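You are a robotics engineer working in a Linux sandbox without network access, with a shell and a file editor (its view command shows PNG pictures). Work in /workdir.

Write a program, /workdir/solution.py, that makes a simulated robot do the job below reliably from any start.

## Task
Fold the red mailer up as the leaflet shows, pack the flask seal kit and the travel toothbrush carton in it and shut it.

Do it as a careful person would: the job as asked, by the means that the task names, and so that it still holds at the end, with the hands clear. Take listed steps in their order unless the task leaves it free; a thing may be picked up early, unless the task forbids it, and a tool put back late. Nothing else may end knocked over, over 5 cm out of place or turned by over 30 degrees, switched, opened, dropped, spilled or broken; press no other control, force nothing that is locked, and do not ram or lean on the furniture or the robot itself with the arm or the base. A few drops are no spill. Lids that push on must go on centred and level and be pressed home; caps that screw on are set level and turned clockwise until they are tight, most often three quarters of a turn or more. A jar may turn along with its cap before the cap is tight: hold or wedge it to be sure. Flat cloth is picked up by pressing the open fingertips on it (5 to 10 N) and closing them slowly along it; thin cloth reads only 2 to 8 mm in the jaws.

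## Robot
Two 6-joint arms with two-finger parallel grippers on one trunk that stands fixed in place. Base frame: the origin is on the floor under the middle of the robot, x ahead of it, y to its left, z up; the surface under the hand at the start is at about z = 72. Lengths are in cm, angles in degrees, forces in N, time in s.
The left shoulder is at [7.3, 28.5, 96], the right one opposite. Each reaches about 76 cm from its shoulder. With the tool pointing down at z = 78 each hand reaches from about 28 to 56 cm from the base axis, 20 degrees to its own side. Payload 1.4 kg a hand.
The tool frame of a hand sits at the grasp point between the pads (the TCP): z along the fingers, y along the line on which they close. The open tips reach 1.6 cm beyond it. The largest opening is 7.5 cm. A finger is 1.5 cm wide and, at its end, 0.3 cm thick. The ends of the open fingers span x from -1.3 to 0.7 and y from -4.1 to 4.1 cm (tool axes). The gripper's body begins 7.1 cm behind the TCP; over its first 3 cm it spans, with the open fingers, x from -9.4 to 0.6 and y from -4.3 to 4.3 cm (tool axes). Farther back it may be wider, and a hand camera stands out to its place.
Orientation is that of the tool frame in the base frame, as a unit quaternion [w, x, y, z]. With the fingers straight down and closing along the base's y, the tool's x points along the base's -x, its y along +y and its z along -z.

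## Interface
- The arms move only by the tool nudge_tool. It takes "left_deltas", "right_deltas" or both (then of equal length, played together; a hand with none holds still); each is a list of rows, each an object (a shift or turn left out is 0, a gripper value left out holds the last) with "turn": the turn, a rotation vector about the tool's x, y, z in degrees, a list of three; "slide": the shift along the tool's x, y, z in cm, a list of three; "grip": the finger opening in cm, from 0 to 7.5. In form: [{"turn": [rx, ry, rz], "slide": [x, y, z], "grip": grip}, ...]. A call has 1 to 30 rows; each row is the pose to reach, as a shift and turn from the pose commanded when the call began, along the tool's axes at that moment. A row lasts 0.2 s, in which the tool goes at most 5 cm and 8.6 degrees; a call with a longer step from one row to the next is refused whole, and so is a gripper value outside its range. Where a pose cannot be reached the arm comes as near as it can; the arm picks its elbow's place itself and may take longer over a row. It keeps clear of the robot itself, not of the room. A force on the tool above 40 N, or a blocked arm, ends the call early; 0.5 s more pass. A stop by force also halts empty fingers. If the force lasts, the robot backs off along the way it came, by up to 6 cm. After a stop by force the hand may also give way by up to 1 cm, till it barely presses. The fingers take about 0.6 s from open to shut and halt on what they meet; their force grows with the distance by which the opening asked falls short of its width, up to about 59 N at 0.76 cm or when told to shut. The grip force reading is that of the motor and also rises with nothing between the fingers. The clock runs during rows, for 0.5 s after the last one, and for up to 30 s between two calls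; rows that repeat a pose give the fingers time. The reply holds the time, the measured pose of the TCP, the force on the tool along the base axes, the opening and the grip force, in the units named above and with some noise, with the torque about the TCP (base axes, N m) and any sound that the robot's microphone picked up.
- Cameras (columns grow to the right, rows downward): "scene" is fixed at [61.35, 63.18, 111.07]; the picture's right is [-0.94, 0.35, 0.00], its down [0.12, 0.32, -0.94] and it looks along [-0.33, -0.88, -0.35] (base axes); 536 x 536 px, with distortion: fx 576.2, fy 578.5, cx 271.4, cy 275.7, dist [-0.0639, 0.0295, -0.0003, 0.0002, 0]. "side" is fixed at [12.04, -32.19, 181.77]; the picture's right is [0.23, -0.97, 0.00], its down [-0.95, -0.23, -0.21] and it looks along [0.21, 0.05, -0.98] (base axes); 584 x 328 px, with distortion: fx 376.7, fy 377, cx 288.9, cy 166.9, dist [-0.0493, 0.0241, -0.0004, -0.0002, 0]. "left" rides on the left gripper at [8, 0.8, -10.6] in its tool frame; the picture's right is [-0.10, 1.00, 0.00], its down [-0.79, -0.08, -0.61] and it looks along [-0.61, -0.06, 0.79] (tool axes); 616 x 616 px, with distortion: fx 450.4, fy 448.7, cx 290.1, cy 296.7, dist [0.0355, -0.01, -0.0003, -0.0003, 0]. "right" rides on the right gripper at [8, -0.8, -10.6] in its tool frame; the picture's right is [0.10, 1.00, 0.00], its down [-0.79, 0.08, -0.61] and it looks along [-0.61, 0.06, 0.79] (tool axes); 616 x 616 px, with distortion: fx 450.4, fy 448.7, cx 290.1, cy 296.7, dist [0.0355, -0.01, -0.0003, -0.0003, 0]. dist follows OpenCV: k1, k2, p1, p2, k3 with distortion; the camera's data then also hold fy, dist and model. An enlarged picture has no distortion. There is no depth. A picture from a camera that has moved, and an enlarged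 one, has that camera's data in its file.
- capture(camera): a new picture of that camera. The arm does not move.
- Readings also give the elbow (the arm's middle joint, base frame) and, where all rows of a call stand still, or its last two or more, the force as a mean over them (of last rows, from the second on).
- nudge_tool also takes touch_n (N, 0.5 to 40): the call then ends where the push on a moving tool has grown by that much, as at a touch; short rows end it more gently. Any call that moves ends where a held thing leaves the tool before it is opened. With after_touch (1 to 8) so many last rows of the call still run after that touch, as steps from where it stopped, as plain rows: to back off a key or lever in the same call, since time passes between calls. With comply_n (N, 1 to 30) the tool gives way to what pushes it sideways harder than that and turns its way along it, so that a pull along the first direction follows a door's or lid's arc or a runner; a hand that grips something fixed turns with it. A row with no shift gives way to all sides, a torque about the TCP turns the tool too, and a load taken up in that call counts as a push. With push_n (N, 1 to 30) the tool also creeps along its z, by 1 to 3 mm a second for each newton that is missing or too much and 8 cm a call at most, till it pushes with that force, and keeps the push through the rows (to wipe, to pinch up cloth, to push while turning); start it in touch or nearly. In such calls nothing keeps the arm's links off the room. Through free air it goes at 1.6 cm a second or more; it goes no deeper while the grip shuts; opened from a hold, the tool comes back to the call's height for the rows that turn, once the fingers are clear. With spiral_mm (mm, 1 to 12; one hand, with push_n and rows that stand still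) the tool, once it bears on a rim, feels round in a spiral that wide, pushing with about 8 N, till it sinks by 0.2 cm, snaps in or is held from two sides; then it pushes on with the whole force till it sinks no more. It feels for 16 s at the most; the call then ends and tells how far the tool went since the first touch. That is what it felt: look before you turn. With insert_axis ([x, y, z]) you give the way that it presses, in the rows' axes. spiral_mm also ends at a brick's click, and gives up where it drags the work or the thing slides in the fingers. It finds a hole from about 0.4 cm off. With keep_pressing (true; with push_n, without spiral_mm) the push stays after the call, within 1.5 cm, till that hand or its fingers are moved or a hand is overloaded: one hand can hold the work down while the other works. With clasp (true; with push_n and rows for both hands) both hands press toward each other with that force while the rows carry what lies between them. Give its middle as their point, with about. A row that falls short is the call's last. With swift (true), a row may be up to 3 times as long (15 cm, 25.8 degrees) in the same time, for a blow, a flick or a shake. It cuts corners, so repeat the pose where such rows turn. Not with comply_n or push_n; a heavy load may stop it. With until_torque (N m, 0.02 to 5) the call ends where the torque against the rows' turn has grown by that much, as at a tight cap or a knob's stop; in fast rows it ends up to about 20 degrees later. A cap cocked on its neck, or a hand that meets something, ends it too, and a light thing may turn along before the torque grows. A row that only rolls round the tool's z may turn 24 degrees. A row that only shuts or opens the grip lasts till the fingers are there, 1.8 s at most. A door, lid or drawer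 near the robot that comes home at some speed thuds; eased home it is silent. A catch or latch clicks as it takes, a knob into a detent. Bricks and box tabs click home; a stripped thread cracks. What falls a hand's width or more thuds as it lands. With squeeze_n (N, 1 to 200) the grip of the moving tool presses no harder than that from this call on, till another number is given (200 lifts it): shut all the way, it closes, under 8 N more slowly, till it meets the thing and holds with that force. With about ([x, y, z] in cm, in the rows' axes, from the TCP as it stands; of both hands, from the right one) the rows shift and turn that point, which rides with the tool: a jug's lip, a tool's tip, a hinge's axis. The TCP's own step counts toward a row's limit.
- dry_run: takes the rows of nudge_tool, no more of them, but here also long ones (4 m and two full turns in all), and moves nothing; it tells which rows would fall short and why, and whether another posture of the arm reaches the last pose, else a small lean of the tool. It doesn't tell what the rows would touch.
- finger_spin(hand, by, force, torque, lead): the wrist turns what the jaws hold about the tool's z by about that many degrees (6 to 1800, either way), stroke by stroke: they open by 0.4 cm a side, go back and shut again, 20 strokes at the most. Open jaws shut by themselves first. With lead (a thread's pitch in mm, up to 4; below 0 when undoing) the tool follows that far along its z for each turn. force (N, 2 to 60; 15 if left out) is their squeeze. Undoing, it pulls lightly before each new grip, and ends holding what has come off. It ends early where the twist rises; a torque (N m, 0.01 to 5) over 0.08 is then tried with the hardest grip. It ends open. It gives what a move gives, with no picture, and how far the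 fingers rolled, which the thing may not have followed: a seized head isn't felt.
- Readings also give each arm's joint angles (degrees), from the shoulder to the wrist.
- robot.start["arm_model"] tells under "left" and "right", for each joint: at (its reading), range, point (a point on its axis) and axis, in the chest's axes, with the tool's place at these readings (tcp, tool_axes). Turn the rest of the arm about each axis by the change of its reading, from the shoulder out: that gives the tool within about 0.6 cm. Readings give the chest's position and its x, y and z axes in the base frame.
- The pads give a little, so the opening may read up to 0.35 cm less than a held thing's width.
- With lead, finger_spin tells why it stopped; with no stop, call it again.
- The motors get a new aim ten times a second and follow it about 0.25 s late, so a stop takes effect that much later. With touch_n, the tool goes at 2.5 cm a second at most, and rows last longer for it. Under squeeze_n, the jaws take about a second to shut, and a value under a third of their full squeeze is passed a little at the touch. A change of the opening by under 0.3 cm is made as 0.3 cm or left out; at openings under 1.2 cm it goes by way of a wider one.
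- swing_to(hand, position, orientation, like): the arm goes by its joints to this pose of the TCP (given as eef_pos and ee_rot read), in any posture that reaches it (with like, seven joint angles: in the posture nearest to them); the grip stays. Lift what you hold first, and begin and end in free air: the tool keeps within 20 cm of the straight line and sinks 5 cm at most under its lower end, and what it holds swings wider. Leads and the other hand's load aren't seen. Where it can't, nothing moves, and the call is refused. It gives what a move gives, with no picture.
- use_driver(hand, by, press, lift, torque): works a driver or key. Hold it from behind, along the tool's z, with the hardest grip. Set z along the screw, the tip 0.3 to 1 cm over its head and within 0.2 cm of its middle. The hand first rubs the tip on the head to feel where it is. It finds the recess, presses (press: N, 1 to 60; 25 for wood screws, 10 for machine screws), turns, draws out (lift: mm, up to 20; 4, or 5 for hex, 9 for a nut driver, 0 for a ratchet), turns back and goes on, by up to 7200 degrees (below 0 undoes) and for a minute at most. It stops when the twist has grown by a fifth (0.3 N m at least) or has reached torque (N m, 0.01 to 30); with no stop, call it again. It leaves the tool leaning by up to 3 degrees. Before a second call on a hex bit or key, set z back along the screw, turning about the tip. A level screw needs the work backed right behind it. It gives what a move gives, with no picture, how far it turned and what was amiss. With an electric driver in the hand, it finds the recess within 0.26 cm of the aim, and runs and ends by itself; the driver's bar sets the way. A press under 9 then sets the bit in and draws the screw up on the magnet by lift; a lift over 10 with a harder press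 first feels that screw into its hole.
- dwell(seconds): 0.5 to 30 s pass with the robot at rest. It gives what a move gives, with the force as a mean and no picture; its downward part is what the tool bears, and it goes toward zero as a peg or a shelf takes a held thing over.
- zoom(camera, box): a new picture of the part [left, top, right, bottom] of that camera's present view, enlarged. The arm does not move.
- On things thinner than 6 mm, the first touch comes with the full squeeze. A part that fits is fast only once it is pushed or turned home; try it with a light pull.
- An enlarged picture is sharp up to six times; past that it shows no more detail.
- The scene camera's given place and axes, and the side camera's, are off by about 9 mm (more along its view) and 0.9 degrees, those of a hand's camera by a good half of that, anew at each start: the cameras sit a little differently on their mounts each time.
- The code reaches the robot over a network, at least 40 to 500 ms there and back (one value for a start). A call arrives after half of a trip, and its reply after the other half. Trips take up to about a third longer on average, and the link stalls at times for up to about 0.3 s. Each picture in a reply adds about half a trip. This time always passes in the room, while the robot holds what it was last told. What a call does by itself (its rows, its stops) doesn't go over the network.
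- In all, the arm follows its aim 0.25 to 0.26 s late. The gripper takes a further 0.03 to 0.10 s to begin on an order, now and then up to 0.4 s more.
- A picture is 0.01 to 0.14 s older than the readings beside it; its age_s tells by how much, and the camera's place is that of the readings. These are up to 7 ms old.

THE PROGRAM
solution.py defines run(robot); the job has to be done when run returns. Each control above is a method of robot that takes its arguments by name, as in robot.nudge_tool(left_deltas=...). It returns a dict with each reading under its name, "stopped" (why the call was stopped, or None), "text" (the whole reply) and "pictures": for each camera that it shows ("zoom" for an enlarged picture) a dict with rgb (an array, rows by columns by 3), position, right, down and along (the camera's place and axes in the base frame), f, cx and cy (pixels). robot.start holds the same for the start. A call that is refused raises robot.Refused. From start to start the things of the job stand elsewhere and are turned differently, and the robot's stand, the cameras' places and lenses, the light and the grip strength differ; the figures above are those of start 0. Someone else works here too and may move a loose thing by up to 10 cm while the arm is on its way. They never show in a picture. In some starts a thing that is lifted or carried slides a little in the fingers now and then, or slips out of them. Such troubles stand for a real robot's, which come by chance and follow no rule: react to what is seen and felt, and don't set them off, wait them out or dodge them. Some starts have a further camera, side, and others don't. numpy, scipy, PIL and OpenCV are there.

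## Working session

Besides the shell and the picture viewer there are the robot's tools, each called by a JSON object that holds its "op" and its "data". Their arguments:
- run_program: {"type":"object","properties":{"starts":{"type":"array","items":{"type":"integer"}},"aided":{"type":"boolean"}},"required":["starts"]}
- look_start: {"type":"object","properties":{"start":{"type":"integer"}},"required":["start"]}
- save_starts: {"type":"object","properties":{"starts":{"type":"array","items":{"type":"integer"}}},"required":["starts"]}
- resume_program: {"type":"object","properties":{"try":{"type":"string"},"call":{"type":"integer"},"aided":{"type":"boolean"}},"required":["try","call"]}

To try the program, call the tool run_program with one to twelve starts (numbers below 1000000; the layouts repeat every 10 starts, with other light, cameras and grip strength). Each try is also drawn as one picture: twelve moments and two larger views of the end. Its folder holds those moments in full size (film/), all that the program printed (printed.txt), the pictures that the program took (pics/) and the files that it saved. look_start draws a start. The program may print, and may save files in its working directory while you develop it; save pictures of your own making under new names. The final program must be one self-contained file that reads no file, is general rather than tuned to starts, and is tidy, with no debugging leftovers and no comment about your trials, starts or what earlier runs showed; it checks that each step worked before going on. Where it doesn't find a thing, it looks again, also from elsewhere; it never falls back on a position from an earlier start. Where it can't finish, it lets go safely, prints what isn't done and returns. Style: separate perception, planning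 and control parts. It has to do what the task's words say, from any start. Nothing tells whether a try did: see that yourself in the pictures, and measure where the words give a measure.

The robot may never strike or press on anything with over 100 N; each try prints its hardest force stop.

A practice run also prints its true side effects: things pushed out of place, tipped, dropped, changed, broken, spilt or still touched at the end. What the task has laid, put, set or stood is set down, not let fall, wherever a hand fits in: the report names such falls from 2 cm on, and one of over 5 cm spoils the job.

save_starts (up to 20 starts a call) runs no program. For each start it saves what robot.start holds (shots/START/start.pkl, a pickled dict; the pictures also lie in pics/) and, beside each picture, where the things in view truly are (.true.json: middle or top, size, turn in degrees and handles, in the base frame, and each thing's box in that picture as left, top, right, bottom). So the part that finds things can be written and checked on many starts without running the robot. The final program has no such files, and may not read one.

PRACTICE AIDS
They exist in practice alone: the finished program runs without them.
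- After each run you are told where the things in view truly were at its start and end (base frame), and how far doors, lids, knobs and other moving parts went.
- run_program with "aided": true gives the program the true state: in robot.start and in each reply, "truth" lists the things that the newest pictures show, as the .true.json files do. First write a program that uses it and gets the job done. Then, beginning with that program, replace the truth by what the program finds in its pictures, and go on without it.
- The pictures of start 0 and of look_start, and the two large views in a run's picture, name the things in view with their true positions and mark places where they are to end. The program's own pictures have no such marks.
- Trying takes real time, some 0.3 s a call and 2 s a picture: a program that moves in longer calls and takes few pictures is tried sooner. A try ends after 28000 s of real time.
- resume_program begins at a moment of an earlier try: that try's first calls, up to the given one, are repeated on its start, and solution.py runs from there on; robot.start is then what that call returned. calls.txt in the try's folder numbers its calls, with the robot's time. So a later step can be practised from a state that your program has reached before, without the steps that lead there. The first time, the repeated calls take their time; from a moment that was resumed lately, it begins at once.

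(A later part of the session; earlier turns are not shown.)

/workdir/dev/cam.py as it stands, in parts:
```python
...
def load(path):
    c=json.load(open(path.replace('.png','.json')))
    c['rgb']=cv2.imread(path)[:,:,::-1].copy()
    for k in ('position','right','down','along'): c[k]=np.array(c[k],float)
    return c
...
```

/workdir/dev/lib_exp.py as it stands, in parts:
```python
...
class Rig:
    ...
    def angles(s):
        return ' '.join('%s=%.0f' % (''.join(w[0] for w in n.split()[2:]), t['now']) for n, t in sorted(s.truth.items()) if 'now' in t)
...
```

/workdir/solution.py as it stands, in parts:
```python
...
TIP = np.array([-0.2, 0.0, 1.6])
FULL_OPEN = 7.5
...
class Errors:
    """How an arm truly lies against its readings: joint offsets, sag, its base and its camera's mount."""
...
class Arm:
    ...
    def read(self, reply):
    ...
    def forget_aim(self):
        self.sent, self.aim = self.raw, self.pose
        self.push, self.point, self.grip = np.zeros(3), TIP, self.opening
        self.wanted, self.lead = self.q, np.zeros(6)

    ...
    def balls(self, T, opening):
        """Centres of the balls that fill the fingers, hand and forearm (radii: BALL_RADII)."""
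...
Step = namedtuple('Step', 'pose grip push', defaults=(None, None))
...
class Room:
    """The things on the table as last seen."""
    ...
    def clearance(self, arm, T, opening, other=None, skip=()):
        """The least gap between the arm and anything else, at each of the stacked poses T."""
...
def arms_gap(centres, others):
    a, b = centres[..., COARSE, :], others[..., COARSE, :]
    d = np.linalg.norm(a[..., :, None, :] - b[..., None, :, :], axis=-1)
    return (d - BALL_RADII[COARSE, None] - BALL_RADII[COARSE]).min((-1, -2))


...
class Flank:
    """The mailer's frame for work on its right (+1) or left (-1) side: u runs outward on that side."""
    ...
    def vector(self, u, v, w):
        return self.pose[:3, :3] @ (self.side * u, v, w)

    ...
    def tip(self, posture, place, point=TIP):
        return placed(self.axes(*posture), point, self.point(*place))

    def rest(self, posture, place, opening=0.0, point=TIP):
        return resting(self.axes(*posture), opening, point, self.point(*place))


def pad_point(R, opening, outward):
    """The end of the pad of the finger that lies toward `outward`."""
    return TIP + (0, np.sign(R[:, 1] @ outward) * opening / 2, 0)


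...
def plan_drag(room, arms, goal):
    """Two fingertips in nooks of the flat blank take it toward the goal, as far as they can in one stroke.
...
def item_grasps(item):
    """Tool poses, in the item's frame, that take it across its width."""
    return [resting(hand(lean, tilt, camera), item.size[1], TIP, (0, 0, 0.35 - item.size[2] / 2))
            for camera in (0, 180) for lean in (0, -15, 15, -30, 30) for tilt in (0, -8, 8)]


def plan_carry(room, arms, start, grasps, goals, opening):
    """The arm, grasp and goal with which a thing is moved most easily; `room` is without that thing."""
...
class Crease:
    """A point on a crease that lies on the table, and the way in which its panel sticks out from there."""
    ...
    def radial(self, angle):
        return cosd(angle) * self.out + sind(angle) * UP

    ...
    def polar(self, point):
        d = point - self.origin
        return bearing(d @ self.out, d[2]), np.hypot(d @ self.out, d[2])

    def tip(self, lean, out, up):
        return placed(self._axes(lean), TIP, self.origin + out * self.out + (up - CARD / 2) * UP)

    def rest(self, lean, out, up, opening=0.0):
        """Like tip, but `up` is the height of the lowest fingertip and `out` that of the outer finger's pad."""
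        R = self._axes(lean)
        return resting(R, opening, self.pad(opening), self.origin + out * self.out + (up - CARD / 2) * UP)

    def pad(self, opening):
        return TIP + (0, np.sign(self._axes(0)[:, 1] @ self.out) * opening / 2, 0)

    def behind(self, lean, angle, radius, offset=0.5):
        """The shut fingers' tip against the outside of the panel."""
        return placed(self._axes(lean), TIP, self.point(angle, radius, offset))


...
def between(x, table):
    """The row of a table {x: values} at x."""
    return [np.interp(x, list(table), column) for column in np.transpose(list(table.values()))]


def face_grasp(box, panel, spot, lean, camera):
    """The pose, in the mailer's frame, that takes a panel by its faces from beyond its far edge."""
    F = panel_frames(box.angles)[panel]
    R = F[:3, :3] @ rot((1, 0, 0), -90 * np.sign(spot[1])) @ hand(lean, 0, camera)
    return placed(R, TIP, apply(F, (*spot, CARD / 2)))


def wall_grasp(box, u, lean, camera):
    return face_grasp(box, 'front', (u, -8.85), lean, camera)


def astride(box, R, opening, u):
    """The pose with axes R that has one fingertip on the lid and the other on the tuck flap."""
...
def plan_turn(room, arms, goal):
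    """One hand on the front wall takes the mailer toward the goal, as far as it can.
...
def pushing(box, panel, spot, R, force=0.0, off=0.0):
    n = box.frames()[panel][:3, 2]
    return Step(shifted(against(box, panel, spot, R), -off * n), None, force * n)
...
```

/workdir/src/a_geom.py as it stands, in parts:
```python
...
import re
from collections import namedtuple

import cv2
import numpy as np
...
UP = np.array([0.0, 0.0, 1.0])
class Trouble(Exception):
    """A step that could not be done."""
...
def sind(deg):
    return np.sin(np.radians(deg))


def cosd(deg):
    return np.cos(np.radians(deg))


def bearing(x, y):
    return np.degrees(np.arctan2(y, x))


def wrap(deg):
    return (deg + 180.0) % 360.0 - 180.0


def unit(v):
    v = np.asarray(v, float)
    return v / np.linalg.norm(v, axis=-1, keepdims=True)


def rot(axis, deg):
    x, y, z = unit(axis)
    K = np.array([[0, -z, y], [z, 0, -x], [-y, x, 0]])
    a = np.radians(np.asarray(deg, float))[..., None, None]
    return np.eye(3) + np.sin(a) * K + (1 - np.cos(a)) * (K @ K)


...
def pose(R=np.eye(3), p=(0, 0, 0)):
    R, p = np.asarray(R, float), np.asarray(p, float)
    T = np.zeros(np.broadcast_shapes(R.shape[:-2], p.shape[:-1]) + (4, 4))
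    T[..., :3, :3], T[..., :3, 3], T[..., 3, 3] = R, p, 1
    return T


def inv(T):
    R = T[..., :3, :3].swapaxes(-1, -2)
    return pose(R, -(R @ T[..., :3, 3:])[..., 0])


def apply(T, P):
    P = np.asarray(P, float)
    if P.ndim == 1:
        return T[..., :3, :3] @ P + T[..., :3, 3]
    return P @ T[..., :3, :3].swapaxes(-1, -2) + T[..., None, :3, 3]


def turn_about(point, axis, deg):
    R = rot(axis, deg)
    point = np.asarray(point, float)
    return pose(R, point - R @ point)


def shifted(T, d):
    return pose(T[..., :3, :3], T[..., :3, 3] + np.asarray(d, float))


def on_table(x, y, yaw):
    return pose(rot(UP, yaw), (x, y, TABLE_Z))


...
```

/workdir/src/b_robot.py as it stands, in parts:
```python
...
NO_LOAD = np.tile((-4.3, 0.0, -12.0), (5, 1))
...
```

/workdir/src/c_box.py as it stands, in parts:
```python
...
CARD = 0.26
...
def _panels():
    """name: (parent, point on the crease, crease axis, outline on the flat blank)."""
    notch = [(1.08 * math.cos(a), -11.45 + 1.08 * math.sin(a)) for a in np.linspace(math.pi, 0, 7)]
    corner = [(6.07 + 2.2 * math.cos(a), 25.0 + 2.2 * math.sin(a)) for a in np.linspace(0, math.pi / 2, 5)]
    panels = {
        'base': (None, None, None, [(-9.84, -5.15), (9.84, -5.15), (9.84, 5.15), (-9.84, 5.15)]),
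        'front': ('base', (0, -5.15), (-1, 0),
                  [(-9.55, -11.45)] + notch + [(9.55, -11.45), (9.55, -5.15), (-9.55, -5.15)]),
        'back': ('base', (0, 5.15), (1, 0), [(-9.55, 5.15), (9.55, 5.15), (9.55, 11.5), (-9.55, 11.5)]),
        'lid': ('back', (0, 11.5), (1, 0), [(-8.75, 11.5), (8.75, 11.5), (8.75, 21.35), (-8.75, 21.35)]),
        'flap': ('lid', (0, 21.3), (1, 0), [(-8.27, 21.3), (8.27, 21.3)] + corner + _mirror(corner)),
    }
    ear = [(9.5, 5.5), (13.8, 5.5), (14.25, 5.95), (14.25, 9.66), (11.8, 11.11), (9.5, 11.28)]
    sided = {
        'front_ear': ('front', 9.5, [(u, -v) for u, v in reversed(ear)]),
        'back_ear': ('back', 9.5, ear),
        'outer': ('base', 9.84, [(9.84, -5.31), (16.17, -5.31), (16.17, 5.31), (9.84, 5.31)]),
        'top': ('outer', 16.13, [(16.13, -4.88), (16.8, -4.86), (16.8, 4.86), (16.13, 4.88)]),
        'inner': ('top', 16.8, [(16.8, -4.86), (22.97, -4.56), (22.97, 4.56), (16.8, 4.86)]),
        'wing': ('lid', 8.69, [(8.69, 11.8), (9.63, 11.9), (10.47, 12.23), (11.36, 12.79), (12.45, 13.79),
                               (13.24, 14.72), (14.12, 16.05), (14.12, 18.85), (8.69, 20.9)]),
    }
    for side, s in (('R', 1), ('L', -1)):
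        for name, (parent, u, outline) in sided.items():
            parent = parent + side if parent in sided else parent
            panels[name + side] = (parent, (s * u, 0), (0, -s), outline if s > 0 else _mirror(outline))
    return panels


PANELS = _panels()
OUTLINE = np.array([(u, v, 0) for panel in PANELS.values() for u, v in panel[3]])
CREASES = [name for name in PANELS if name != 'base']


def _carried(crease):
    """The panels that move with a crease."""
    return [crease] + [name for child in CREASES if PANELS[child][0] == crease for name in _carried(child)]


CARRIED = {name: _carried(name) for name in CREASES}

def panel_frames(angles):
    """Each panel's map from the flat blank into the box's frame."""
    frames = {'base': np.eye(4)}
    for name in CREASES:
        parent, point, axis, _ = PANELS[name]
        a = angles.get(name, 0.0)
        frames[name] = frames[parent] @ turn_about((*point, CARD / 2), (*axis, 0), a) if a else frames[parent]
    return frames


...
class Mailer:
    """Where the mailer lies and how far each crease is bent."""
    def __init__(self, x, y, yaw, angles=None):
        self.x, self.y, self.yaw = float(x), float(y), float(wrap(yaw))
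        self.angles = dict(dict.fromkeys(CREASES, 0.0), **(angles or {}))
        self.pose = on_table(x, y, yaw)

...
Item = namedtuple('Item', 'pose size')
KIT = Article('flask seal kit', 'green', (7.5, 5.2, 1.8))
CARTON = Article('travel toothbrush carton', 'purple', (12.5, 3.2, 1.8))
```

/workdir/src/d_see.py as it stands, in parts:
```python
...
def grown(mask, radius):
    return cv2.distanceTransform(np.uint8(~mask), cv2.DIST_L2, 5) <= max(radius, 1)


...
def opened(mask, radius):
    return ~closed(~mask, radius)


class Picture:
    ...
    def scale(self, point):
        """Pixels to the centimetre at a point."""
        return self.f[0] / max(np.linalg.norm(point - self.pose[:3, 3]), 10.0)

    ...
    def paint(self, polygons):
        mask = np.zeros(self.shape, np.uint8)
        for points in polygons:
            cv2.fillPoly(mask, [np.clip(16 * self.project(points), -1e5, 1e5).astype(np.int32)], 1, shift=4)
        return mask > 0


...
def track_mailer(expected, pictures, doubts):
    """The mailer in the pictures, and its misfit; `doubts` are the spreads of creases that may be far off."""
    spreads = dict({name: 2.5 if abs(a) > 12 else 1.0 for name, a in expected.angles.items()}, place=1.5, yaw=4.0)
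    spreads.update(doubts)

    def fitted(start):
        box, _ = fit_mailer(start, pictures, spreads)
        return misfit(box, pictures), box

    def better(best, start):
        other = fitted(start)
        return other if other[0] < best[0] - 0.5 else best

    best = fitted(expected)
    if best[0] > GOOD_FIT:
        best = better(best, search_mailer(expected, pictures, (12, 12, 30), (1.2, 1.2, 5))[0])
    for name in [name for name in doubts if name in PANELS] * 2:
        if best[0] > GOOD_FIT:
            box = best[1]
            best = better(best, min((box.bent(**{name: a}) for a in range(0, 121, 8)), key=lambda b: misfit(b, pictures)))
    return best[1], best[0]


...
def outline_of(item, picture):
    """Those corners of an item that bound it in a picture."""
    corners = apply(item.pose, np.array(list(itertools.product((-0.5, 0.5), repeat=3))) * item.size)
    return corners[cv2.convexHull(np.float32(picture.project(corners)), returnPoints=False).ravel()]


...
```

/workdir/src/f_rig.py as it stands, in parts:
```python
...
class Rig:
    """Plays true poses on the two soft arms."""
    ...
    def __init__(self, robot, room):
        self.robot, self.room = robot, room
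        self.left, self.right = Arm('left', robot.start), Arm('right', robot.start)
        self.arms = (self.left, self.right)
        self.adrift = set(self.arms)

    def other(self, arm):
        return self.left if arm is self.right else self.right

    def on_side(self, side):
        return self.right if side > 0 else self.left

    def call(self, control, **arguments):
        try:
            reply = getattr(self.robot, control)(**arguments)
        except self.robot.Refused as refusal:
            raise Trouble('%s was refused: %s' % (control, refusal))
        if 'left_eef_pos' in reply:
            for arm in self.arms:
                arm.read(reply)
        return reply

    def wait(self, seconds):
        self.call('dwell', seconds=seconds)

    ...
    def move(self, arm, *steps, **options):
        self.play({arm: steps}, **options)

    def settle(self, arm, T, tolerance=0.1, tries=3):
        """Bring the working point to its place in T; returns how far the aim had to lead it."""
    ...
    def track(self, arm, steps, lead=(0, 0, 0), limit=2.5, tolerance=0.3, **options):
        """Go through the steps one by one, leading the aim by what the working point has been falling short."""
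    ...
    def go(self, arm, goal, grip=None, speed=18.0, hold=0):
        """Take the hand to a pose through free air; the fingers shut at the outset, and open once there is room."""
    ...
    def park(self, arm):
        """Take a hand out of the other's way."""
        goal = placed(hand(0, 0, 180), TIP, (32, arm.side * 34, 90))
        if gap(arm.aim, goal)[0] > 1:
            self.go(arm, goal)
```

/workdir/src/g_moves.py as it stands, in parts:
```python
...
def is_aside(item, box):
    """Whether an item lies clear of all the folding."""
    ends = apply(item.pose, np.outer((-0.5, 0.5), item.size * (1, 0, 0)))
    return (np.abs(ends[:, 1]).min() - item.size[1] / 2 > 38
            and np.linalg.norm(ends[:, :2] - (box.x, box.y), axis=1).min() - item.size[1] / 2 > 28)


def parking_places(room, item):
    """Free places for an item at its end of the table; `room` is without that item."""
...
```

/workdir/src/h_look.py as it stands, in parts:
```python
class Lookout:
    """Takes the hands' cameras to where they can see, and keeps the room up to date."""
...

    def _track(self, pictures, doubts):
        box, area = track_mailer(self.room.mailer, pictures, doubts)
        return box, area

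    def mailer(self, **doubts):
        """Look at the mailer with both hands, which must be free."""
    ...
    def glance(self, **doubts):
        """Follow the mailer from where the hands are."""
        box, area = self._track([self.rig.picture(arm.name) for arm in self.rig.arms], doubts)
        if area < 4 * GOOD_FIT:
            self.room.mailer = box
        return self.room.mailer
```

```bash
cd /workdir; python3 - <<'E'
s=open('src/c_box.py').read()
s=s.replace("""        'base': (None, None, None, [""","""        'base': (None, (0, 5.15), (-1, 0), [""")
s=s.replace('''"""name: (parent, point on the crease, crease axis, outline on the flat blank)."""''','''"""name: (parent, point on the crease, crease axis, outline on the flat blank); the base can tip on its rear crease."""''')
s=s.replace("CREASES = [name for name in PANELS if name != 'base']\n","")
s=s.replace("for child in CREASES if","for child in PANELS if").replace("for name in CREASES}","for name in PANELS}")
s=s.replace('''    frames = {'base': np.eye(4)}
    for name in CREASES:
        parent, point, axis, _ = PANELS[name]
        a = angles.get(name, 0.0)
        frames[name] = frames[parent] @ turn_about((*point, CARD / 2), (*axis, 0), a) if a else frames[parent]
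''','''    frames = {}
    for name, (parent, point, axis, _) in PANELS.items():
        frames[name] = frames.get(parent, np.eye(4)) @ turn_about((*point, CARD / 2), (*axis, 0), angles[name])
''')
s=s.replace("dict.fromkeys(CREASES, 0.0)","dict.fromkeys(PANELS, 0.0)")
open('src/c_box.py','w').write(s)
s=open('src/d_see.py').read()
s=s.replace("place=1.5, yaw=4.0)\n    spreads.update(doubts)","place=1.5, yaw=4.0)\n    spreads.update(dict({'base': 0.3}, **doubts))")
open('src/d_see.py','w').write(s)
s=open('src/f_rig.py').read()
s=s.replace("        self.adrift = set(self.arms)\n","        self.adrift = set(self.arms)\n        self.clicks = 0\n")
s=s.replace("""            for arm in self.arms:
                arm.read(reply)
""","""            for arm in self.arms:
                arm.read(reply)
        self.clicks += 'click' in str(reply.get('heard'))
""")
open('src/f_rig.py','w').write(s)
E
cat > src/i_skills.py <<'E'


def hold_down(rig, arm, flank, posture, place, force=20.0):
    """Press the mailer to the table with the shut fingers."""
    T = flank.rest(posture, place)
    arm.point = TIP
    rig.go(arm, shifted(T, 2.5 * UP), 0.0)
    lead = rig.settle(arm, shifted(T, 0.6 * UP), 0.15, 2)
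    rig.move(arm, Step(shifted(T, lead), None, -force * UP), hold=1)


def let_go(rig, arm, way=0.5):
    """Stop pressing, lift the fingers, and draw them back."""
    up = shifted(arm.aim, 2 * UP)
    rig.move(arm, Step(arm.aim, None, (0, 0, 0)), up, shifted(up, -way * up[:3, 2]))


def grip_card(rig, arm, T, squeeze):
    """Take a panel by its faces."""
    arm.point = TIP
    rig.go(arm, shifted(T, -4.5 * T[:3, 2]), 3.8)
    rig.settle(arm, T, 0.2, 1)
    rig.move(arm, Step(arm.aim, 0.0), hold=4, squeeze_n=squeeze)
    if not 0.08 < arm.opening < 0.8:
        raise Trouble('the fingers have missed the card')


def release_card(rig, arm):
    rig.move(arm, Step(arm.aim, None, (0, 0, 0)), hold=1)
    rig.move(arm, Step(arm.aim, 3.5), hold=2, squeeze_n=200)
    rig.move(arm, shifted(arm.aim, -5 * arm.aim[:3, 2]))


def back_off(rig):
    """Let go of whatever the hands touch, and draw them out along their fingers."""
    for arm in rig.arms:
        arm.load = NO_LOAD
        if rig.room.clearance(arm, arm.pose, arm.opening) < 2:
            grip = arm.opening + 1.5 if arm.opening > 0.08 else None
            for step in (Step(arm.pose, grip, (0, 0, 0)), shifted(arm.pose, 1.5 * UP - 6 * arm.pose[:3, 2])):
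                try:
                    rig.move(arm, step, hold=2, speed=6, squeeze_n=200)
                except Trouble:
                    continue


def pry(rig, arm, crease, lever, top):
    """Push on an edge that lies flat, toward a crease, and lift it by friction so that the crease takes a set."""
    opening, force = 2.5, 10.0
    arm.point = crease.pad(opening)

    def at(angle, radius):
        return crease.rest(9, radius * cosd(angle), radius * sind(angle), opening)

    rig.go(arm, shifted(at(0, lever + 1.8), 2.5 * UP), opening)
    lead = rig.settle(arm, shifted(at(0, lever + 1.6), 0.6 * UP), 0.15, 2)
    rig.move(arm, Step(shifted(at(0, lever + 1.5), lead), None, -2 * UP),
             Step(at(0, lever), None, -force * crease.out - 2 * UP), hold=2, speed=4)
    rig.move(arm, *[Step(at(a, lever), None, 1.5 * crease.radial(a + 90) - force * crease.radial(a))
                    for a in np.linspace(0, top, 16)[1:]], speed=4.5, hold=1)
    reached, _ = crease.polar(apply(arm.pose, arm.point))
    rig.move(arm, Step(at(reached, lever + 2.2), None, (0, 0, 0)), speed=5)


def scoop(rig, arm, crease, lever, height):
    """Slide the shut fingers under a panel's raised edge."""
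    arm.point = TIP
    rig.go(arm, crease.rest(50, lever + 2.2, 2), 0.0)
    lead = rig.settle(arm, crease.rest(50, lever + 1, 0.5), 0.2, 1)
    rig.move(arm, *[shifted(crease.rest(50, r, height), lead) for r in (lever, lever - 1.5)], speed=5, hold=1)


def sweep(rig, arm, crease, start, top, radius, leans, wait=0):
    """Bend a wall from behind, well past where it is to stay, and let it spring back."""
    def at(angle, force):
        return Step(crease.behind(np.interp(angle, (45, 110), leans), angle, radius), None,
                    force * crease.radial(angle + 90))

    rig.move(arm, *[at(a, 4.5) for a in np.linspace(start, top, 12)], speed=6, hold=2)
    if wait:
        rig.wait(wait)
    rig.move(arm, *[at(a, 0) for a in np.linspace(top, 0.5 * top, 7)[1:]], speed=8)
    rig.move(arm, shifted(arm.aim, 3 * crease.out + UP))


def fold_in(rig, arm, flank, at, start, top, force):
    """Bend an ear or a wing from outside; `at(angle, force, off)` gives the fingertip's step."""
    arm.point = TIP
    T = at(start, 0, 1.1).pose
    rig.go(arm, shifted(T, flank.vector(3.2, 0, 0.8)), 0.0)
    rig.settle(arm, T, 0.2, 1)
    rig.move(arm, *[at(a, force, 0) for a in np.linspace(start, top, 14)], speed=6, hold=2)
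    rig.wait(8)
    rig.move(arm, *[at(a, 0, 0) for a in np.linspace(top, 62, 6)[1:]], speed=8)
    rig.move(arm, shifted(arm.aim, flank.vector(3, 0, 1)))
E
cat > src/j_job.py <<'E'


# ===========================================================================
# The job
# ===========================================================================

Station = namedtuple('Station', 'place slack')
SIDEWAYS = Station((43, 9, 178), (2.0, 3.0, 5.0))
FACING = Station((41, 0, -90), (1.2, 2.5, 4.0))

# Postures of the hand (lean outward, lean backward, bearing of the camera) by how far a panel is bent.
EAR_POSTURES = {
    'back': {-5: (36, -6, -180), 20: (40, 0, -168), 45: (46, 0, -156), 70: (46, -6, -153), 140: (46, -30, -153)},
    'front': {-5: (26, -28, -125), 20: (34, -30, -125), 45: (48, -24, -125), 70: (55, -16, -125), 140: (55, 5, -125)}}
SIDE_POSTURES = {45: (50, -10, -90), 90: (35, -12, -90), 135: (15, -15, -90), 175: (0, -15, -90)}
WING_POSTURES = {0: (60, 0, -125), 30: (60, 3, -118), 60: (60, -10, -120), 120: (60, -30, -120), 150: (52, -48, -132)}


class Job:
    """The steps of the leaflet; each is looked over, and done again if need be."""

    def __init__(self, robot, rig=Rig, eyes=Lookout):
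        self.room = Room()
        self.rig = rig(robot, self.room)
        self.eyes = eyes(self.rig)
        self.latched, self.packed = set(), []

    @property
    def box(self):
        return self.room.mailer

    def expect(self, **angles):
        self.room.mailer = self.box.bent(**angles)

    def until(self, done, action, tries=3, **doubts):
        """Do something, then look, until it is done; `doubts` name the creases that it may leave anywhere."""
        reason = 'it would not stay'
        for attempt in range(tries):
            if done():
                return
            try:
                action(attempt)
            except Trouble as trouble:
                reason = str(trouble)
                back_off(self.rig)
            self.eyes.mailer(**doubts)
        if not done():
            raise Trouble(reason)

    def steps(self):
        return [('finding the things', self.eyes.survey), ('making room', self.make_room),
                ('raising the front and back walls', self.raise_walls), ('folding the ears in', self.fold_ears),
                ('rolling the side walls over', self.roll_sides), ('packing', self.pack),
                ('bending the wings and the tuck flap', self.bend_lid), ('shutting the lid', self.shut)]

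    # --- carrying the two articles ---

    def _pick_up(self, article, item, goals):
        """Returns the arm that has the item and the pose for it at the goal; None if the item was not there."""
        rig, room = self.rig, self.room
        del room.items[article]
        width = item.size[1]
        _, arm, grasp, goal = plan_carry(room, rig.arms, item.pose, item_grasps(item), goals(item), width + 1.2)
        room.items[article] = item
        T, arm.point = item.pose @ grasp, TIP
        rig.park(rig.other(arm))
        rig.go(arm, shifted(T, (item.size[2] + 2.2) * UP), min(FULL_OPEN, width + 3))
        lead = rig.settle(arm, shifted(T, (item.size[2] + 0.5) * UP), 0.2, 2)
        if not self.eyes.still_there(arm, article):
            rig.move(arm, shifted(arm.aim, 3 * UP))
            return None
        rig.move(arm, shifted(T, lead), hold=1, speed=6)
        rig.move(arm, Step(arm.aim, 0.0), hold=6, squeeze_n=12)
        if abs(arm.opening - width) > 0.6:
            back_off(rig)
            return None
        del room.items[article]
        held = inv(item.pose) @ arm.pose
        arm.load = apply(inv(held), np.outer(np.linspace(-1, 1, 5), (item.size[0] / 2 - 1.2, 0, 0)))
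        return arm, goal @ held, Item(goal, item.size)

    def _carry(self, article, item, goals, height):
        """Take an item to one of its goals, coming down on it from that height; returns it as it was set down."""
        rig = self.rig
        taken = self._pick_up(article, item, goals)
        if taken is None:
            return None
        arm, T, item = taken
        width = arm.opening
        rig.move(arm, shifted(arm.aim, 2.5 * UP), speed=8)
        rig.go(arm, shifted(T, (height + 1.5) * UP), speed=12)
        lead = rig.settle(arm, shifted(T, height * UP), 0.2, 2)
        kept = arm.opening > width - 0.6
        if kept:
            rig.move(arm, shifted(T, lead - 0.1 * UP), hold=1, speed=5)
        rig.move(arm, Step(arm.aim, width + 1.1), hold=2, squeeze_n=200)
        arm.load = NO_LOAD
        rig.move(arm, shifted(T, (height + 3) * UP))
        return item if kept else None

    def make_room(self):
        for article in (KIT, CARTON):
            for _ in range(4):
                item = self.eyes.item(article)
                if is_aside(item, self.box):
                    break
                item = self._carry(article, item, lambda item: parking_places(self.room, item), 0.7)
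                if item:
                    self.room.items[article] = item
                    break
        self.eyes.mailer()

    # --- moving the mailer ---

    def _at(self, station):
        x, y, yaw = station.place
        return (np.abs([self.box.x - x, self.box.y - y, wrap(self.box.yaw - yaw)]) < station.slack).all()

    def _drag(self, _):
        rig = self.rig
        way, strokes = plan_drag(self.room, rig.arms, SIDEWAYS.place)

        def outside(arm, box, T, out, up):
            return shifted(T, out * box.pose[:3, :3] @ strokes[arm][0].outward + up * UP)

        for arm in rig.arms:
            rig.park(arm)
        for arm, (_, poses) in strokes.items():
            arm.point = TIP
            rig.go(arm, outside(arm, way[0], poses[0], 1.5, 3), 0.0)
        rig.play({arm: [outside(arm, way[0], poses[0], 1.5, 0.5),
                        Step(outside(arm, way[0], poses[0], 1.5, 0), None, -1.5 * UP)]
                  for arm, (_, poses) in strokes.items()}, hold=1, speed=6)
        paths = {}
        for arm, (_, poses) in strokes.items():
            points = apply(poses, TIP)
            ahead = unit(np.gradient(points, axis=0) * (1, 1, 0) + 1e-6)
            ahead[0] = 0
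            across = unit(apply(strokes[rig.other(arm)][1], TIP) - points)
            paths[arm] = [Step(T, None, push) for T, push in zip(poses, 2 * across + 1.5 * ahead - UP)]
        rig.play(paths, speed=6, hold=2)
        self.room.mailer = way[-1]
        rig.play({arm: [shifted(arm.aim, (apply(arm.aim, TIP) - apply(arm.pose, TIP)) * (1, 1, 0))]
                  for arm in strokes}, speed=4, hold=2)
        rig.play({arm: [Step(outside(arm, way[-1], arm.pose, 1.1, 0), None, (0, 0, 0)),
                        outside(arm, way[-1], arm.pose, 1.6, 4)] for arm in strokes})

    def _turn(self, _):
        rig = self.rig
        arm, grasp, poses = plan_turn(self.room, rig.arms, FACING.place)
        rig.park(rig.other(arm))
        grip_card(rig, arm, poses[0] @ grasp, 14)
        held = inv(poses[0]) @ arm.aim
        rig.move(arm, *shifted(poses @ held, 0.4 * UP), speed=8, turn=24)
        rig.settle(arm, poses[-1] @ held, 0.2, 1)
        self.room.mailer = self.box.at(*poses[-1][:2, 3], bearing(*poses[-1][:2, 0]))
        release_card(rig, arm)

    def face_robot(self):
        self.until(lambda: self._at(FACING), self._turn, 4)

    # --- leaflet 2: front and back walls ---

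    def _loosen(self, attempt):
        """Give both creases enough of a set for a fingertip to get under the front wall and under the lid."""
        rig, worker, holder = self.rig, self.rig.left, self.rig.right
        flank = Flank(self.box, 1)
        front = Crease(flank, (2.7, -5.15), (0, -1), 0)
        hold_down(rig, holder, flank, (10, 30, 0), (0, 8.5, CARD))
        pry(rig, worker, Crease(flank, (0, 5.15), (0, -1), 0), 15.8, 44 + 6 * attempt)
        self.expect(base=10, back=10)
        scoop(rig, worker, front, 6.3, 0.2)
        let_go(rig, holder)
        hold_down(rig, holder, flank, (10, 35, 0), (2.7, 1.0, CARD))
        self.expect(front=25)
        sweep(rig, worker, front, 15, 58, 5.2, (50, 45))
        let_go(rig, holder)

    def _raise_back(self, attempt):
        rig, worker, holder = self.rig, self.rig.right, self.rig.left

        def back():
            return Crease(Flank(self.box, 1), (0, 5.15), (0, 1), 0)

        worker.point = TIP
        rig.go(worker, back().rest(55, 26, 2), 0.0)
        hold_down(rig, holder, Flank(self.box, 1), (0, -52, 0), (0, 0, CARD))
        self.expect(base=0)
        self.eyes.glance()
        crease = back()
        lead = rig.settle(worker, crease.rest(55, 23, 0.5), 0.2, 1)
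        rig.move(worker, *[shifted(crease.rest(55, r, w), lead) for r, w in ((21.5, 0.4), (19, 0.7))], speed=5, hold=1)
        way = ((15, 19), (30, 18.5), (43, 18), (55, 17), (63, 15), (68, 13), (72, 9), (72, 6.3))
        rig.move(worker, *[Step(crease.behind(55, a, r), None, 25 / r * crease.radial(a + 90)) for a, r in way], speed=8)
        self.expect(back=83, back_earL=-6, back_earR=-6)
        sweep(rig, worker, crease, 72, 143, 6.0, (58, 43), 25)
        let_go(rig, holder, 5)

    def _raise_front(self, attempt):
        rig, worker, holder = self.rig, self.rig.left, self.rig.right

        def front():
            return Crease(Flank(self.box, 1), (2.7, -5.15), (0, -1), 0)

        rig.go(worker, front().rest(50, 10, 3), 0.0)
        hold_down(rig, holder, Flank(self.box, 1), (35, -6, 0), (5, 2.6, CARD))
        self.eyes.glance()
        scoop(rig, worker, front(), 6.3, 0.4)
        self.expect(front=81)
        sweep(rig, worker, front(), 15, 143, 5.2, (50, 45), 25)
        let_go(rig, holder, 5)

    def raise_walls(self):
        def bent(name):
            return self.box.angles[name]

        self.until(lambda: self._at(SIDEWAYS), self._drag, 5)
        self.until(lambda: bent('back') > 4 and bent('front') > 12, self._loosen, base=8, back=8, front=12)
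        self.until(lambda: bent('back') > 70, self._raise_back, base=2, back=10, back_earL=6, back_earR=6)
        self.until(lambda: bent('front') > 70, self._raise_front, front=10, front_earL=4, front_earR=4)

    # --- leaflet 3: ears ---

    def _fold_ear(self, side, wall, attempt):
        rig, worker, holder = self.rig, self.rig.on_side(side), self.rig.on_side(-side)
        rig.park(worker)
        hold_down(rig, holder, Flank(self.box, -side), (25, -25, -90), (3, 0.2 if wall == 'back' else -1.7, CARD))
        box = self.eyes.glance()
        flank = Flank(box, side)
        ear = wall + '_ear' + flank.letter
        start = min(box.angles[ear] - 5 * attempt, 60)

        def at(angle, force, off):
            leaning = np.interp(angle, (95, 140), (86, 66)) if force else box.angles[wall]
            leaning = np.interp(angle - start, (0, 15), (box.angles[wall], leaning))
            return pushing(box.bent(**{ear: angle, wall: leaning}), ear, (12.7 * side, 9.3 if wall == 'back' else -9.3),
                           flank.axes(*between(angle, EAR_POSTURES[wall])), force, off)

        fold_in(rig, worker, flank, at, start, 146 if wall == 'back' else 137, 2.4)
        self.expect(**{ear: 83, wall: 65})
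        let_go(rig, holder, 6)

    def fold_ears(self):
        for side, letter in ((1, 'R'), (-1, 'L')):
            for wall in ('back', 'front'):
                ear = wall + '_ear' + letter
                self.face_robot()
                self.until(lambda: self.box.angles[ear] > 65, partial(self._fold_ear, side, wall), **{ear: 12, wall: 10})

    # --- leaflet 4 and 5: side walls ---

    def _hold_front(self, holder):
        """Grip the front wall; returns a function for the holder's step that leans the wall and presses it down."""
        box = self.box
        grip_card(self.rig, holder, box.pose @ wall_grasp(box, -4.6 * holder.side, -35 * holder.side,
                                                          90 + 90 * holder.side), 30)
        held = inv(box.frames()['front']) @ holder.aim
        return lambda lean, force: Step(box.bent(front=lean).frames()['front'] @ held, None, -force * UP)

    def _push_back_wall(self, arm, top):
        """Bring the back wall forward by a wing of the lid; returns the steps that let it go again."""
        box, flank = self.box, Flank(self.box, -arm.side)

        def at(angle, force=0.0, off=0.0):
            return pushing(box.bent(back=angle), 'wing' + flank.letter, (11.5 * flank.side, 16.8),
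                           flank.axes(60, -15, -160), force, off)

        start, arm.point = box.angles['back'] - 2, TIP
        self.rig.go(arm, shifted(at(start, 0, 1.2).pose, flank.vector(4, 0, 1)), 0.0)
        self.rig.move(arm, at(start, 0, 1.2), *[at(a, 1) for a in np.linspace(start, top, 4)], speed=7, hold=2)
        return at(77), shifted(at(77).pose, flank.vector(5, 0, 1))

    def _roll_side(self, side, attempt):
        rig, worker, holder = self.rig, self.rig.on_side(side), self.rig.on_side(-side)
        first, clicks = not self.latched, rig.clicks
        rig.park(worker)
        holding = self._hold_front(holder)
        rig.move(holder, holding(self.box.angles['front'], 6), holding(86, 12), speed=5, hold=2)
        if first:
            self.expect(front=86)
            rig.move(worker, *self._push_back_wall(worker, 94))
            self.expect(back=84)

        flank, worker.point = Flank(self.box, side), TIP
        outer, top, inner = (name + flank.letter for name in ('outer', 'top', 'inner'))
        crease = Crease(flank, (9.84, -2.4), (1, 0), -90, -10)
        rig.go(worker, crease.rest(50, 15.5, 2), 0.0)
        lead = rig.settle(worker, crease.rest(50, 14.8, 0.5), 0.2, 1)
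        tipped = shifted(turn_about(flank.point(-23, 0, 0), flank.vector(0, -side, 0), 3), 0.6 * UP)
        rig.move(holder, holding(84, 0), tipped @ holding(82, 0).pose, speed=5, hold=2)
        rig.move(worker, *[shifted(crease.rest(50, r, 0.3), lead) for r in (13.5, 10.6)], speed=5, hold=1)
        rig.move(holder, holding(84, 3), holding(87, 12), speed=5, hold=2)
        self.expect(**{outer: 5, top: 3, inner: 3})
        box = self.eyes.glance(**{outer: 4})
        flank = Flank(box, side)

        def rolling(angle):
            beyond = max(angle - 90, 0)
            bent = box.bent(**{outer: min(angle, 90), top: 0.6 * beyond, inner: 0.4 * beyond})
            R, opening = flank.axes(*between(angle, SIDE_POSTURES)), np.interp(angle, (125, 170), (0, 7.4))
            step = pushing(bent, inner, (20.4 * side, -2.4), R, np.interp(angle, (80, 100), (1.5, 3.3)), 0, opening,
                           pad_point(R, opening, flank.vector(-1, 0, 0)))
            return step._replace(push=step.push + np.interp(angle, (90, 130), (0, 1.5)) * side * bent.frames()[inner][:3, 0])

        def over(height, opening, force, u=9.5):
            return Step(flank.tip((0, -15, -90), (u, -2.4, height)), opening, -force * UP)

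        rig.move(worker, *map(rolling, np.linspace(15, 175, 17)), speed=6, hold=2)
        rig.move(worker, over(5, 7.4, 3, 9.65), over(3.5, 6, 3, 9.65), over(2, 3.6, 3, 9.65), speed=5, hold=2)
        rig.move(worker, over(2.2, 0, -1), hold=8, squeeze_n=30)
        self.expect(**{outer: 90, top: 92, inner: 87})
        if first:
            release_card(rig, holder)
            self.expect(back=80)
            leave = self._push_back_wall(holder, 90)
        rig.move(worker, over(3, worker.opening + 0.5, 0), hold=3, squeeze_n=200)
        rig.move(worker, over(3, 0, 0), hold=8, squeeze_n=17)
        for height, force in ((2.5, 16), (2, 22), (1.5, 28)):
            rig.move(worker, over(height, None, force), speed=3, hold=2)
        rig.move(worker, over(1.5, 3.0, 0), hold=3, squeeze_n=200)

        T = flank.tip((0, -15, -90), (9.4, -1.5, 6.7))
        rig.move(worker, over(8.5, None, 0), Step(shifted(T, 1.5 * UP), 0), hold=3)
        lead = rig.settle(worker, shifted(T, 0.7 * UP), 0.1, 2)
        for force in (10, 18):
            rig.move(worker, Step(shifted(T, lead), None, -force * UP), hold=2)
        let_go(rig, worker, 2)
        if first:
            rig.move(holder, *leave)
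        else:
            release_card(rig, holder)
        self.expect(front=88, back=88, **{'front_ear' + flank.letter: 89, 'back_ear' + flank.letter: 89})
        if rig.clicks > clicks:
            self.latched.add(side)

    def roll_sides(self):
        for side, letter in ((-1, 'L'), (1, 'R')):
            self.face_robot()
            self.until(lambda: side in self.latched, partial(self._roll_side, side), 1,
                       **{'outer' + letter: 3, 'front': 4, 'back': 4})

    # --- packing ---

    def _put_in(self, article, yaws, _):
        floor = CARD + sum(item.size[2] for item in self.packed)

        def goals(item):
            return [self.box.pose @ pose(rot(UP, yaw), (0, v, floor + item.size[2] / 2))
                    for v in (0.1, -0.4) for yaw in yaws]

        item = self._carry(article, self.eyes.item(article), goals, 7.3 - floor)
        if item:
            self.packed.append(item)

    def pack(self):
        for count, (article, yaws) in enumerate(((KIT, (90, -90)), (CARTON, (0, 180)))):
            self.face_robot()
            self.until(lambda: len(self.packed) > count, partial(self._put_in, article, yaws), 5)

    # --- leaflet 6: wings and tuck flap ---

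    def _fold_wing(self, side, attempt):
        rig, worker, holder = self.rig, self.rig.on_side(side), self.rig.on_side(-side)
        rig.park(worker)
        rig.move(holder, self._hold_front(holder)(self.box.angles['front'], 12), hold=1)
        box, flank = self.box, Flank(self.box, side)
        wing = 'wing' + flank.letter

        def at(angle, force, off):
            return pushing(box.bent(**{wing: angle, 'lid': box.angles['lid'] + 5 * cosd(angle) * (force > 0)}), wing,
                           (12.5 * side, 16.8), flank.axes(*between(angle, WING_POSTURES)), force, off)

        fold_in(rig, worker, flank, at, max(box.angles[wing] - 10, 0), 148 + 6 * attempt, 3.4)
        self.expect(**{wing: 88})
        release_card(rig, holder)

    def _bend_flap(self, attempt):
        rig, worker, holder = self.rig, self.rig.left, self.rig.right
        rig.park(worker)
        rig.move(holder, self._hold_front(holder)(self.box.angles['front'], 12), hold=1)
        box = self.box
        grip_card(rig, worker, box.pose @ face_grasp(box, 'flap', (-3.5, 23.6), -45, 180), 40)
        held = inv(box.frames()['flap']) @ worker.aim

        def at(angle):
            return box.bent(flap=angle, lid=box.angles['lid'] - 4).frames()['flap'] @ held

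        rig.move(worker, *map(at, np.linspace(box.angles['flap'], 76, 7)[1:]), speed=6, hold=3)
        rig.wait(5)
        rig.move(worker, *map(at, (65, 55, 45)), speed=6)
        self.expect(flap=41)
        release_card(rig, worker)
        release_card(rig, holder)

    def bend_lid(self):
        for side, wing in ((1, 'wingR'), (-1, 'wingL')):
            self.face_robot()
            self.until(lambda: self.box.angles[wing] > 80, partial(self._fold_wing, side), lid=3, **{wing: 10})
        self.face_robot()
        self.until(lambda: self.box.angles['flap'] > 28, self._bend_flap, lid=3, flap=12)

    # --- leaflet 7: lid ---

    def _close(self, attempt):
        rig, worker, holder = self.rig, self.rig.left, self.rig.right
        rig.park(worker)
        hold_down(rig, holder, Flank(self.box, 1), (35, -10, -90), (9.6, 0.5, 6.55))
        box, worker.point = self.box, TIP
        flank, lid, flap = Flank(box, -1), box.angles['lid'], box.angles['flap']

        def axes(pitch):
            return rot(flank.vector(-1, 0, 0), pitch) @ flank.axes(22, 0, 0)

        def tucking(angle, force, off=0.0):
            R = axes(lid + np.interp(angle, (40, 116), (15, 0)))
            return pushing(box.bent(flap=angle), 'flap', (-2, 25.3), R, force, off, 5.0,
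                           pad_point(R, 5.0, flank.vector(0, -1, 0)))

        def lowering(angle):
            bent = box.bent(flap=116, lid=angle)
            frames = bent.frames()
            return Step(astride(bent, axes(angle - 8), 3.8, -2), 3.8,
                        5.5 * frames['flap'][:3, 2] + 2.9 * frames['lid'][:3, 2])

        def pressing(angle, pitch, force=3.0, off=0.0):
            R = axes(pitch)
            return pushing(box.bent(lid=angle), 'lid', (-2, 19.3), R, force, off, 3.8,
                           pad_point(R, 3.8, flank.vector(0, 1, 0)))

        rig.go(worker, tucking(flap - 5, 0, 3.5).pose, 5.0)
        rig.settle(worker, tucking(flap - 5, 0, 0.8).pose, 0.15, 1)
        rig.move(worker, *[tucking(a, 4) for a in np.linspace(flap, 112, 7)], speed=5, hold=2)
        lead = rig.track(worker, map(lowering, np.linspace(lid + 8, 63, 8)), speed=5)
        rig.track(worker, [pressing(*p) for p in ((64, 47), (66, 38), (70, 28), (75, 20), (82, 12), (89, 8))],
                  0.7 * lead, speed=4)
        rig.move(worker, pressing(90, 8, 14), hold=2)
        rig.wait(5)
        rig.move(worker, pressing(90, 8, 0), pressing(90, 8, 0, 6))
        self.expect(lid=91, flap=88, wingL=89, wingR=89)
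        let_go(rig, holder, 3)

    def shut(self):
        self.face_robot()
        self.until(lambda: self.box.angles['lid'] > 85, self._close, lid=15, flap=15)
        for arm in self.rig.arms:
            self.rig.park(arm)


def run(robot):
    job = Job(robot)
    steps = job.steps()
    for i, (_, step) in enumerate(steps):
        try:
            step()
        except Trouble as trouble:
            back_off(job.rig)
            print('Stopped because %s. Not done: %s.' % (trouble, ', '.join(name for name, _ in steps[i:])))
            return
    print('The mailer is folded, packed and shut.')
E
python3 - <<'E'
s=open('/workdir/src/a_geom.py').read()
s=s.replace("from collections import namedtuple\n","from collections import namedtuple\nfrom functools import partial\n")
open('/workdir/src/a_geom.py','w').write(s)
s=open('/workdir/src/h_look.py').read()
s=s.replace('''    def _track(self''','''    def still_there(self, arm, article):
        """Whether the article shows under the hand that hovers over it, and nowhere beside that place."""
        picture, item = self.rig.picture(arm.name), self.room.items[article]
        expected = grown(picture.paint([outline_of(item, picture)]), 0.7 * picture.scale(item.pose[:3, 3]))
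        hue = opened(picture.hues[article.hue], 2)
        return (hue & expected).sum() > 0.93 * hue.sum() + 300

    def _track(self''')
open('/workdir/src/h_look.py','w').write(s)
E
cat > dev/z_dev.py <<'E'


# ---- development harness: logs truth beside the estimates, and saves what each look had
import pickle, time, traceback, sys
def log(*a):
    s = ' '.join(str(np.round(x, 2).tolist()) if isinstance(x, (np.ndarray, float, tuple)) else str(x) for x in a)
    with open('log.txt', 'a') as f: f.write(s + '\n')
NAMES = {'front wall':'front','back wall':'back','lid':'lid','tuck flap':'flap'}
for _s,_l in (('left','L'),('right','R')):
    for _a,_b in (('front ear','front_ear'),('back ear','back_ear'),('outer wall','outer'),('wall top','top'),('inner wall','inner'),('lid wing','wing')): NAMES[_s+' '+_a]=_b+_l
def short(n): return n.replace('front_ear','fe').replace('back_ear','be').replace('outer','o').replace('inner','i').replace('top','t').replace('wing','w')
def where(): return ' '.join('%s:%d' % (f.name, f.lineno) for f in traceback.extract_tb(sys.exc_info()[2])[-4:])
def caller(): return next((f.name for f in traceback.extract_stack()[::-1] if f.name.startswith('_') and f.name not in ('_track', '_send', '_anchor')), '')
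DEV = dict(n=0, base=0, truth={}, fresh={}, looks=[], gauge=np.eye(4), t=0)
class DevRig(Rig):
    def call(s, control, **kw):
        DEV['n'] += 1
        r = Rig.call(s, control, **kw); DEV['t'] = r.get('t', DEV['t'])
        if control in ('capture', 'zoom'):
            fresh = {t['name']: t for t in r.get('truth') or []}; DEV['truth'].update(fresh); DEV['last'] = fresh
        for l in r['text'].split('\n'):
            if l and not l.startswith(('t:','left_','right_','chest','taken')) and 'joints allow' not in l and 'times; it has' not in l: log('>>', DEV['n'], caller(), l[:200])
        if r.get('stopped'): log('stopped', r['stopped'][:200])
        return r
    def picture(s, camera):
        p = Rig.picture(s, camera); p.truth = DEV['last']
        p.record = dict(camera=camera, n=DEV['n'], truth=p.truth, arms=[(a.name, a.errors.values, a.pose, a.opening) for a in s.arms])
        return p
    def play(s, paths, *args, **kw):
        Rig.play(s, paths, *args, **kw)
        g = arms_gap(*[a.balls(a.aim, a.opening) for a in s.arms])
        if g < 1.5: log('   !! arms gap', float(g), caller())
        if DEV.get('verbose') and s.room.mailer is not None and 'go' not in [f.name for f in traceback.extract_stack()[-4:]]:
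            B = s.room.mailer.pose
            for a in paths: log('     ', DEV['n'], a.name[0], 'at', np.round(apply(inv(B) @ a.pose, a.point), 1), 'aim', np.round(apply(inv(B) @ a.aim, a.point), 1), 'F', np.round(a.force @ B[:3, :3]).astype(int), 'o', a.opening)
def true_state(seen):
    ang = {NAMES.get(n[11:], n): t['now'] for n, t in seen.items() if 'now' in t and n.startswith('red mailer')}
    t = seen.get('red mailer')
    return (None if t is None else DEV['gauge'] @ on_table(*t['centre'][:2], t['yaw'])), ang, (t or {}).get('tilt')
class DevLookout(Lookout):
    def survey(s):
        Lookout.survey(s)
        t = DEV['truth'].get('red mailer'); b = s.room.mailer
        if t: DEV['gauge'] = b.pose @ inv(on_table(*t['centre'][:2], t['yaw'])); log('blank', b.x, b.y, b.yaw, 'true', t['centre'], t['yaw'])
        for a in s.rig.arms: log('cal', a.name, a.errors.values)
    def item(s, article):
        it = Lookout.item(s, article); t = DEV['truth'].get(article.name)
        if t: log('#%d' % DEV['n'], article.hue, it.pose[:2, 3], 'err', it.pose[:2, 3] - apply(DEV['gauge'], t['centre'])[:2], '%.0f' % (wrap(2 * (bearing(*it.pose[:2, 0]) - t['yaw'] - bearing(*DEV['gauge'][:2, 0]))) / 2), it.size)
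        return it
    def still_there(s, arm, article):
        r = Lookout.still_there(s, arm, article)
        if not r: log('   NOT still there', DEV['n'])
        return r
    def _track(s, pictures, doubts):
        e = s.room.mailer; t0 = time.time(); box, area = Lookout._track(s, pictures, doubts)
        seen = {}
        for p in pictures: seen.update(p.truth)
        P, ang, tilt = true_state(seen); txt = ''
        if P is not None:
            D = inv(P) @ box.pose; txt = 'err(%.2f %.2f %.1f)%s' % (D[0, 3], D[1, 3], bearing(D[0, 0], D[1, 0]), ' tilt%d' % tilt if tilt else '')
        show = [k for k in PANELS if k in ang and (k in doubts or abs(box.angles[k] - ang[k]) > 3.5)]
        log('#%d' % DEV['n'], caller(), 'box %.1f %.1f %.0f' % (box.x, box.y, box.yaw), txt, 'mis%.1f' % area, ' '.join('%s=%.0f/%.0f' % (short(k), box.angles[k], ang[k]) for k in show))
        DEV['looks'].append(dict(pictures=[p.record for p in pictures], expected=(e.x, e.y, e.yaw, e.angles), doubts=doubts, gauge=DEV['gauge'], got=(box.x, box.y, box.yaw, box.angles), caller=caller()))
        pickle.dump(DEV['looks'], open('looks.pkl', 'wb'))
        return box, area
_calibrate = calibrate
def calibrate(arms, sightings, box):
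    r = _calibrate(arms, sightings, box); log('sightings', len(sightings), 'misses', np.round(r[2], 1)); return r
class DevJob(Job):
    def until(s, done, action, tries=3, **doubts):
        def logged(attempt):
            name = getattr(action, 'func', action).__name__; s.save()
            log('==', name, [getattr(a, 'hue', a) for a in getattr(action, 'args', ())], attempt, 'call', DEV['n'], 't', DEV['t'])
            DEV['verbose'] = name in VERBOSE
            try: action(attempt)
            except Trouble as e: log('TROUBLE', e, where()); raise
            finally: DEV['verbose'] = False
        Job.until(s, done, logged, tries, **doubts)
    def save(s):
        b = s.box
        DEV.setdefault('states', {})[DEV['n']] = dict(box=(b.x, b.y, b.yaw, b.angles), items={k.hue: tuple(v) for k, v in s.room.items.items()}, table_x=s.room.table_x, latched=set(s.latched), packed=[tuple(i) for i in s.packed], errors=[a.errors.values for a in s.rig.arms], gauge=DEV['gauge'])
        pickle.dump(DEV['states'], open('states.pkl', 'wb'))
def run(robot):
    first = 0
    if RESUME:
        folder, call, first, start = RESUME
        import glob
        st = pickle.load(open(glob.glob('/workdir/runs/%s/**/start.pkl' % folder, recursive=True)[0], 'rb'))
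        states = pickle.load(open(glob.glob('/workdir/runs/%s/**/states.pkl' % folder, recursive=True)[0], 'rb'))
        S = states[min(k for k in states if k >= call)]
        now = robot.start; robot.start = st
    job = DevJob(robot, DevRig, DevLookout)
    pickle.dump({k: v for k, v in robot.start.items()}, open('start.pkl', 'wb'))
    if RESUME:
        DEV['n'] = call; DEV['gauge'] = S['gauge']; job.room.mailer = Mailer(*S['box']); job.room.table_x = S['table_x']; job.latched = S['latched']; job.packed = [Item(*i) for i in S['packed']]
        job.room.items = {a: Item(*S['items'][a.hue]) for a in (KIT, CARTON) if a.hue in S['items']}
        for a, v in zip(job.rig.arms, S['errors']): a.errors = Errors(a.kin, v); a.read(now); a.forget_aim()
    for name, step in job.steps()[first:LAST]:
        try: step()
        except Trouble as e:
            log('FAILED', name, e, where()); back_off(job.rig); return
    job.save(); log('DONE call', DEV['n'], 't', DEV['t'])
E
cat > dev/mk <<'E'
#!/bin/bash
# dev/mk "RESUME=None; LAST=9; VERBOSE=()"
cd /workdir; (cat src/[a-j]_*.py dev/z_dev.py; echo "RESUME=None; LAST=9; VERBOSE=()"; echo "$1") > solution.py; python3 -m py_compile solution.py
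E
chmod +x dev/mk; dev/mk; python3 -m pyflakes solution.py 2>&1 | head
```

```text
python3.13: No module named pyflakes
```

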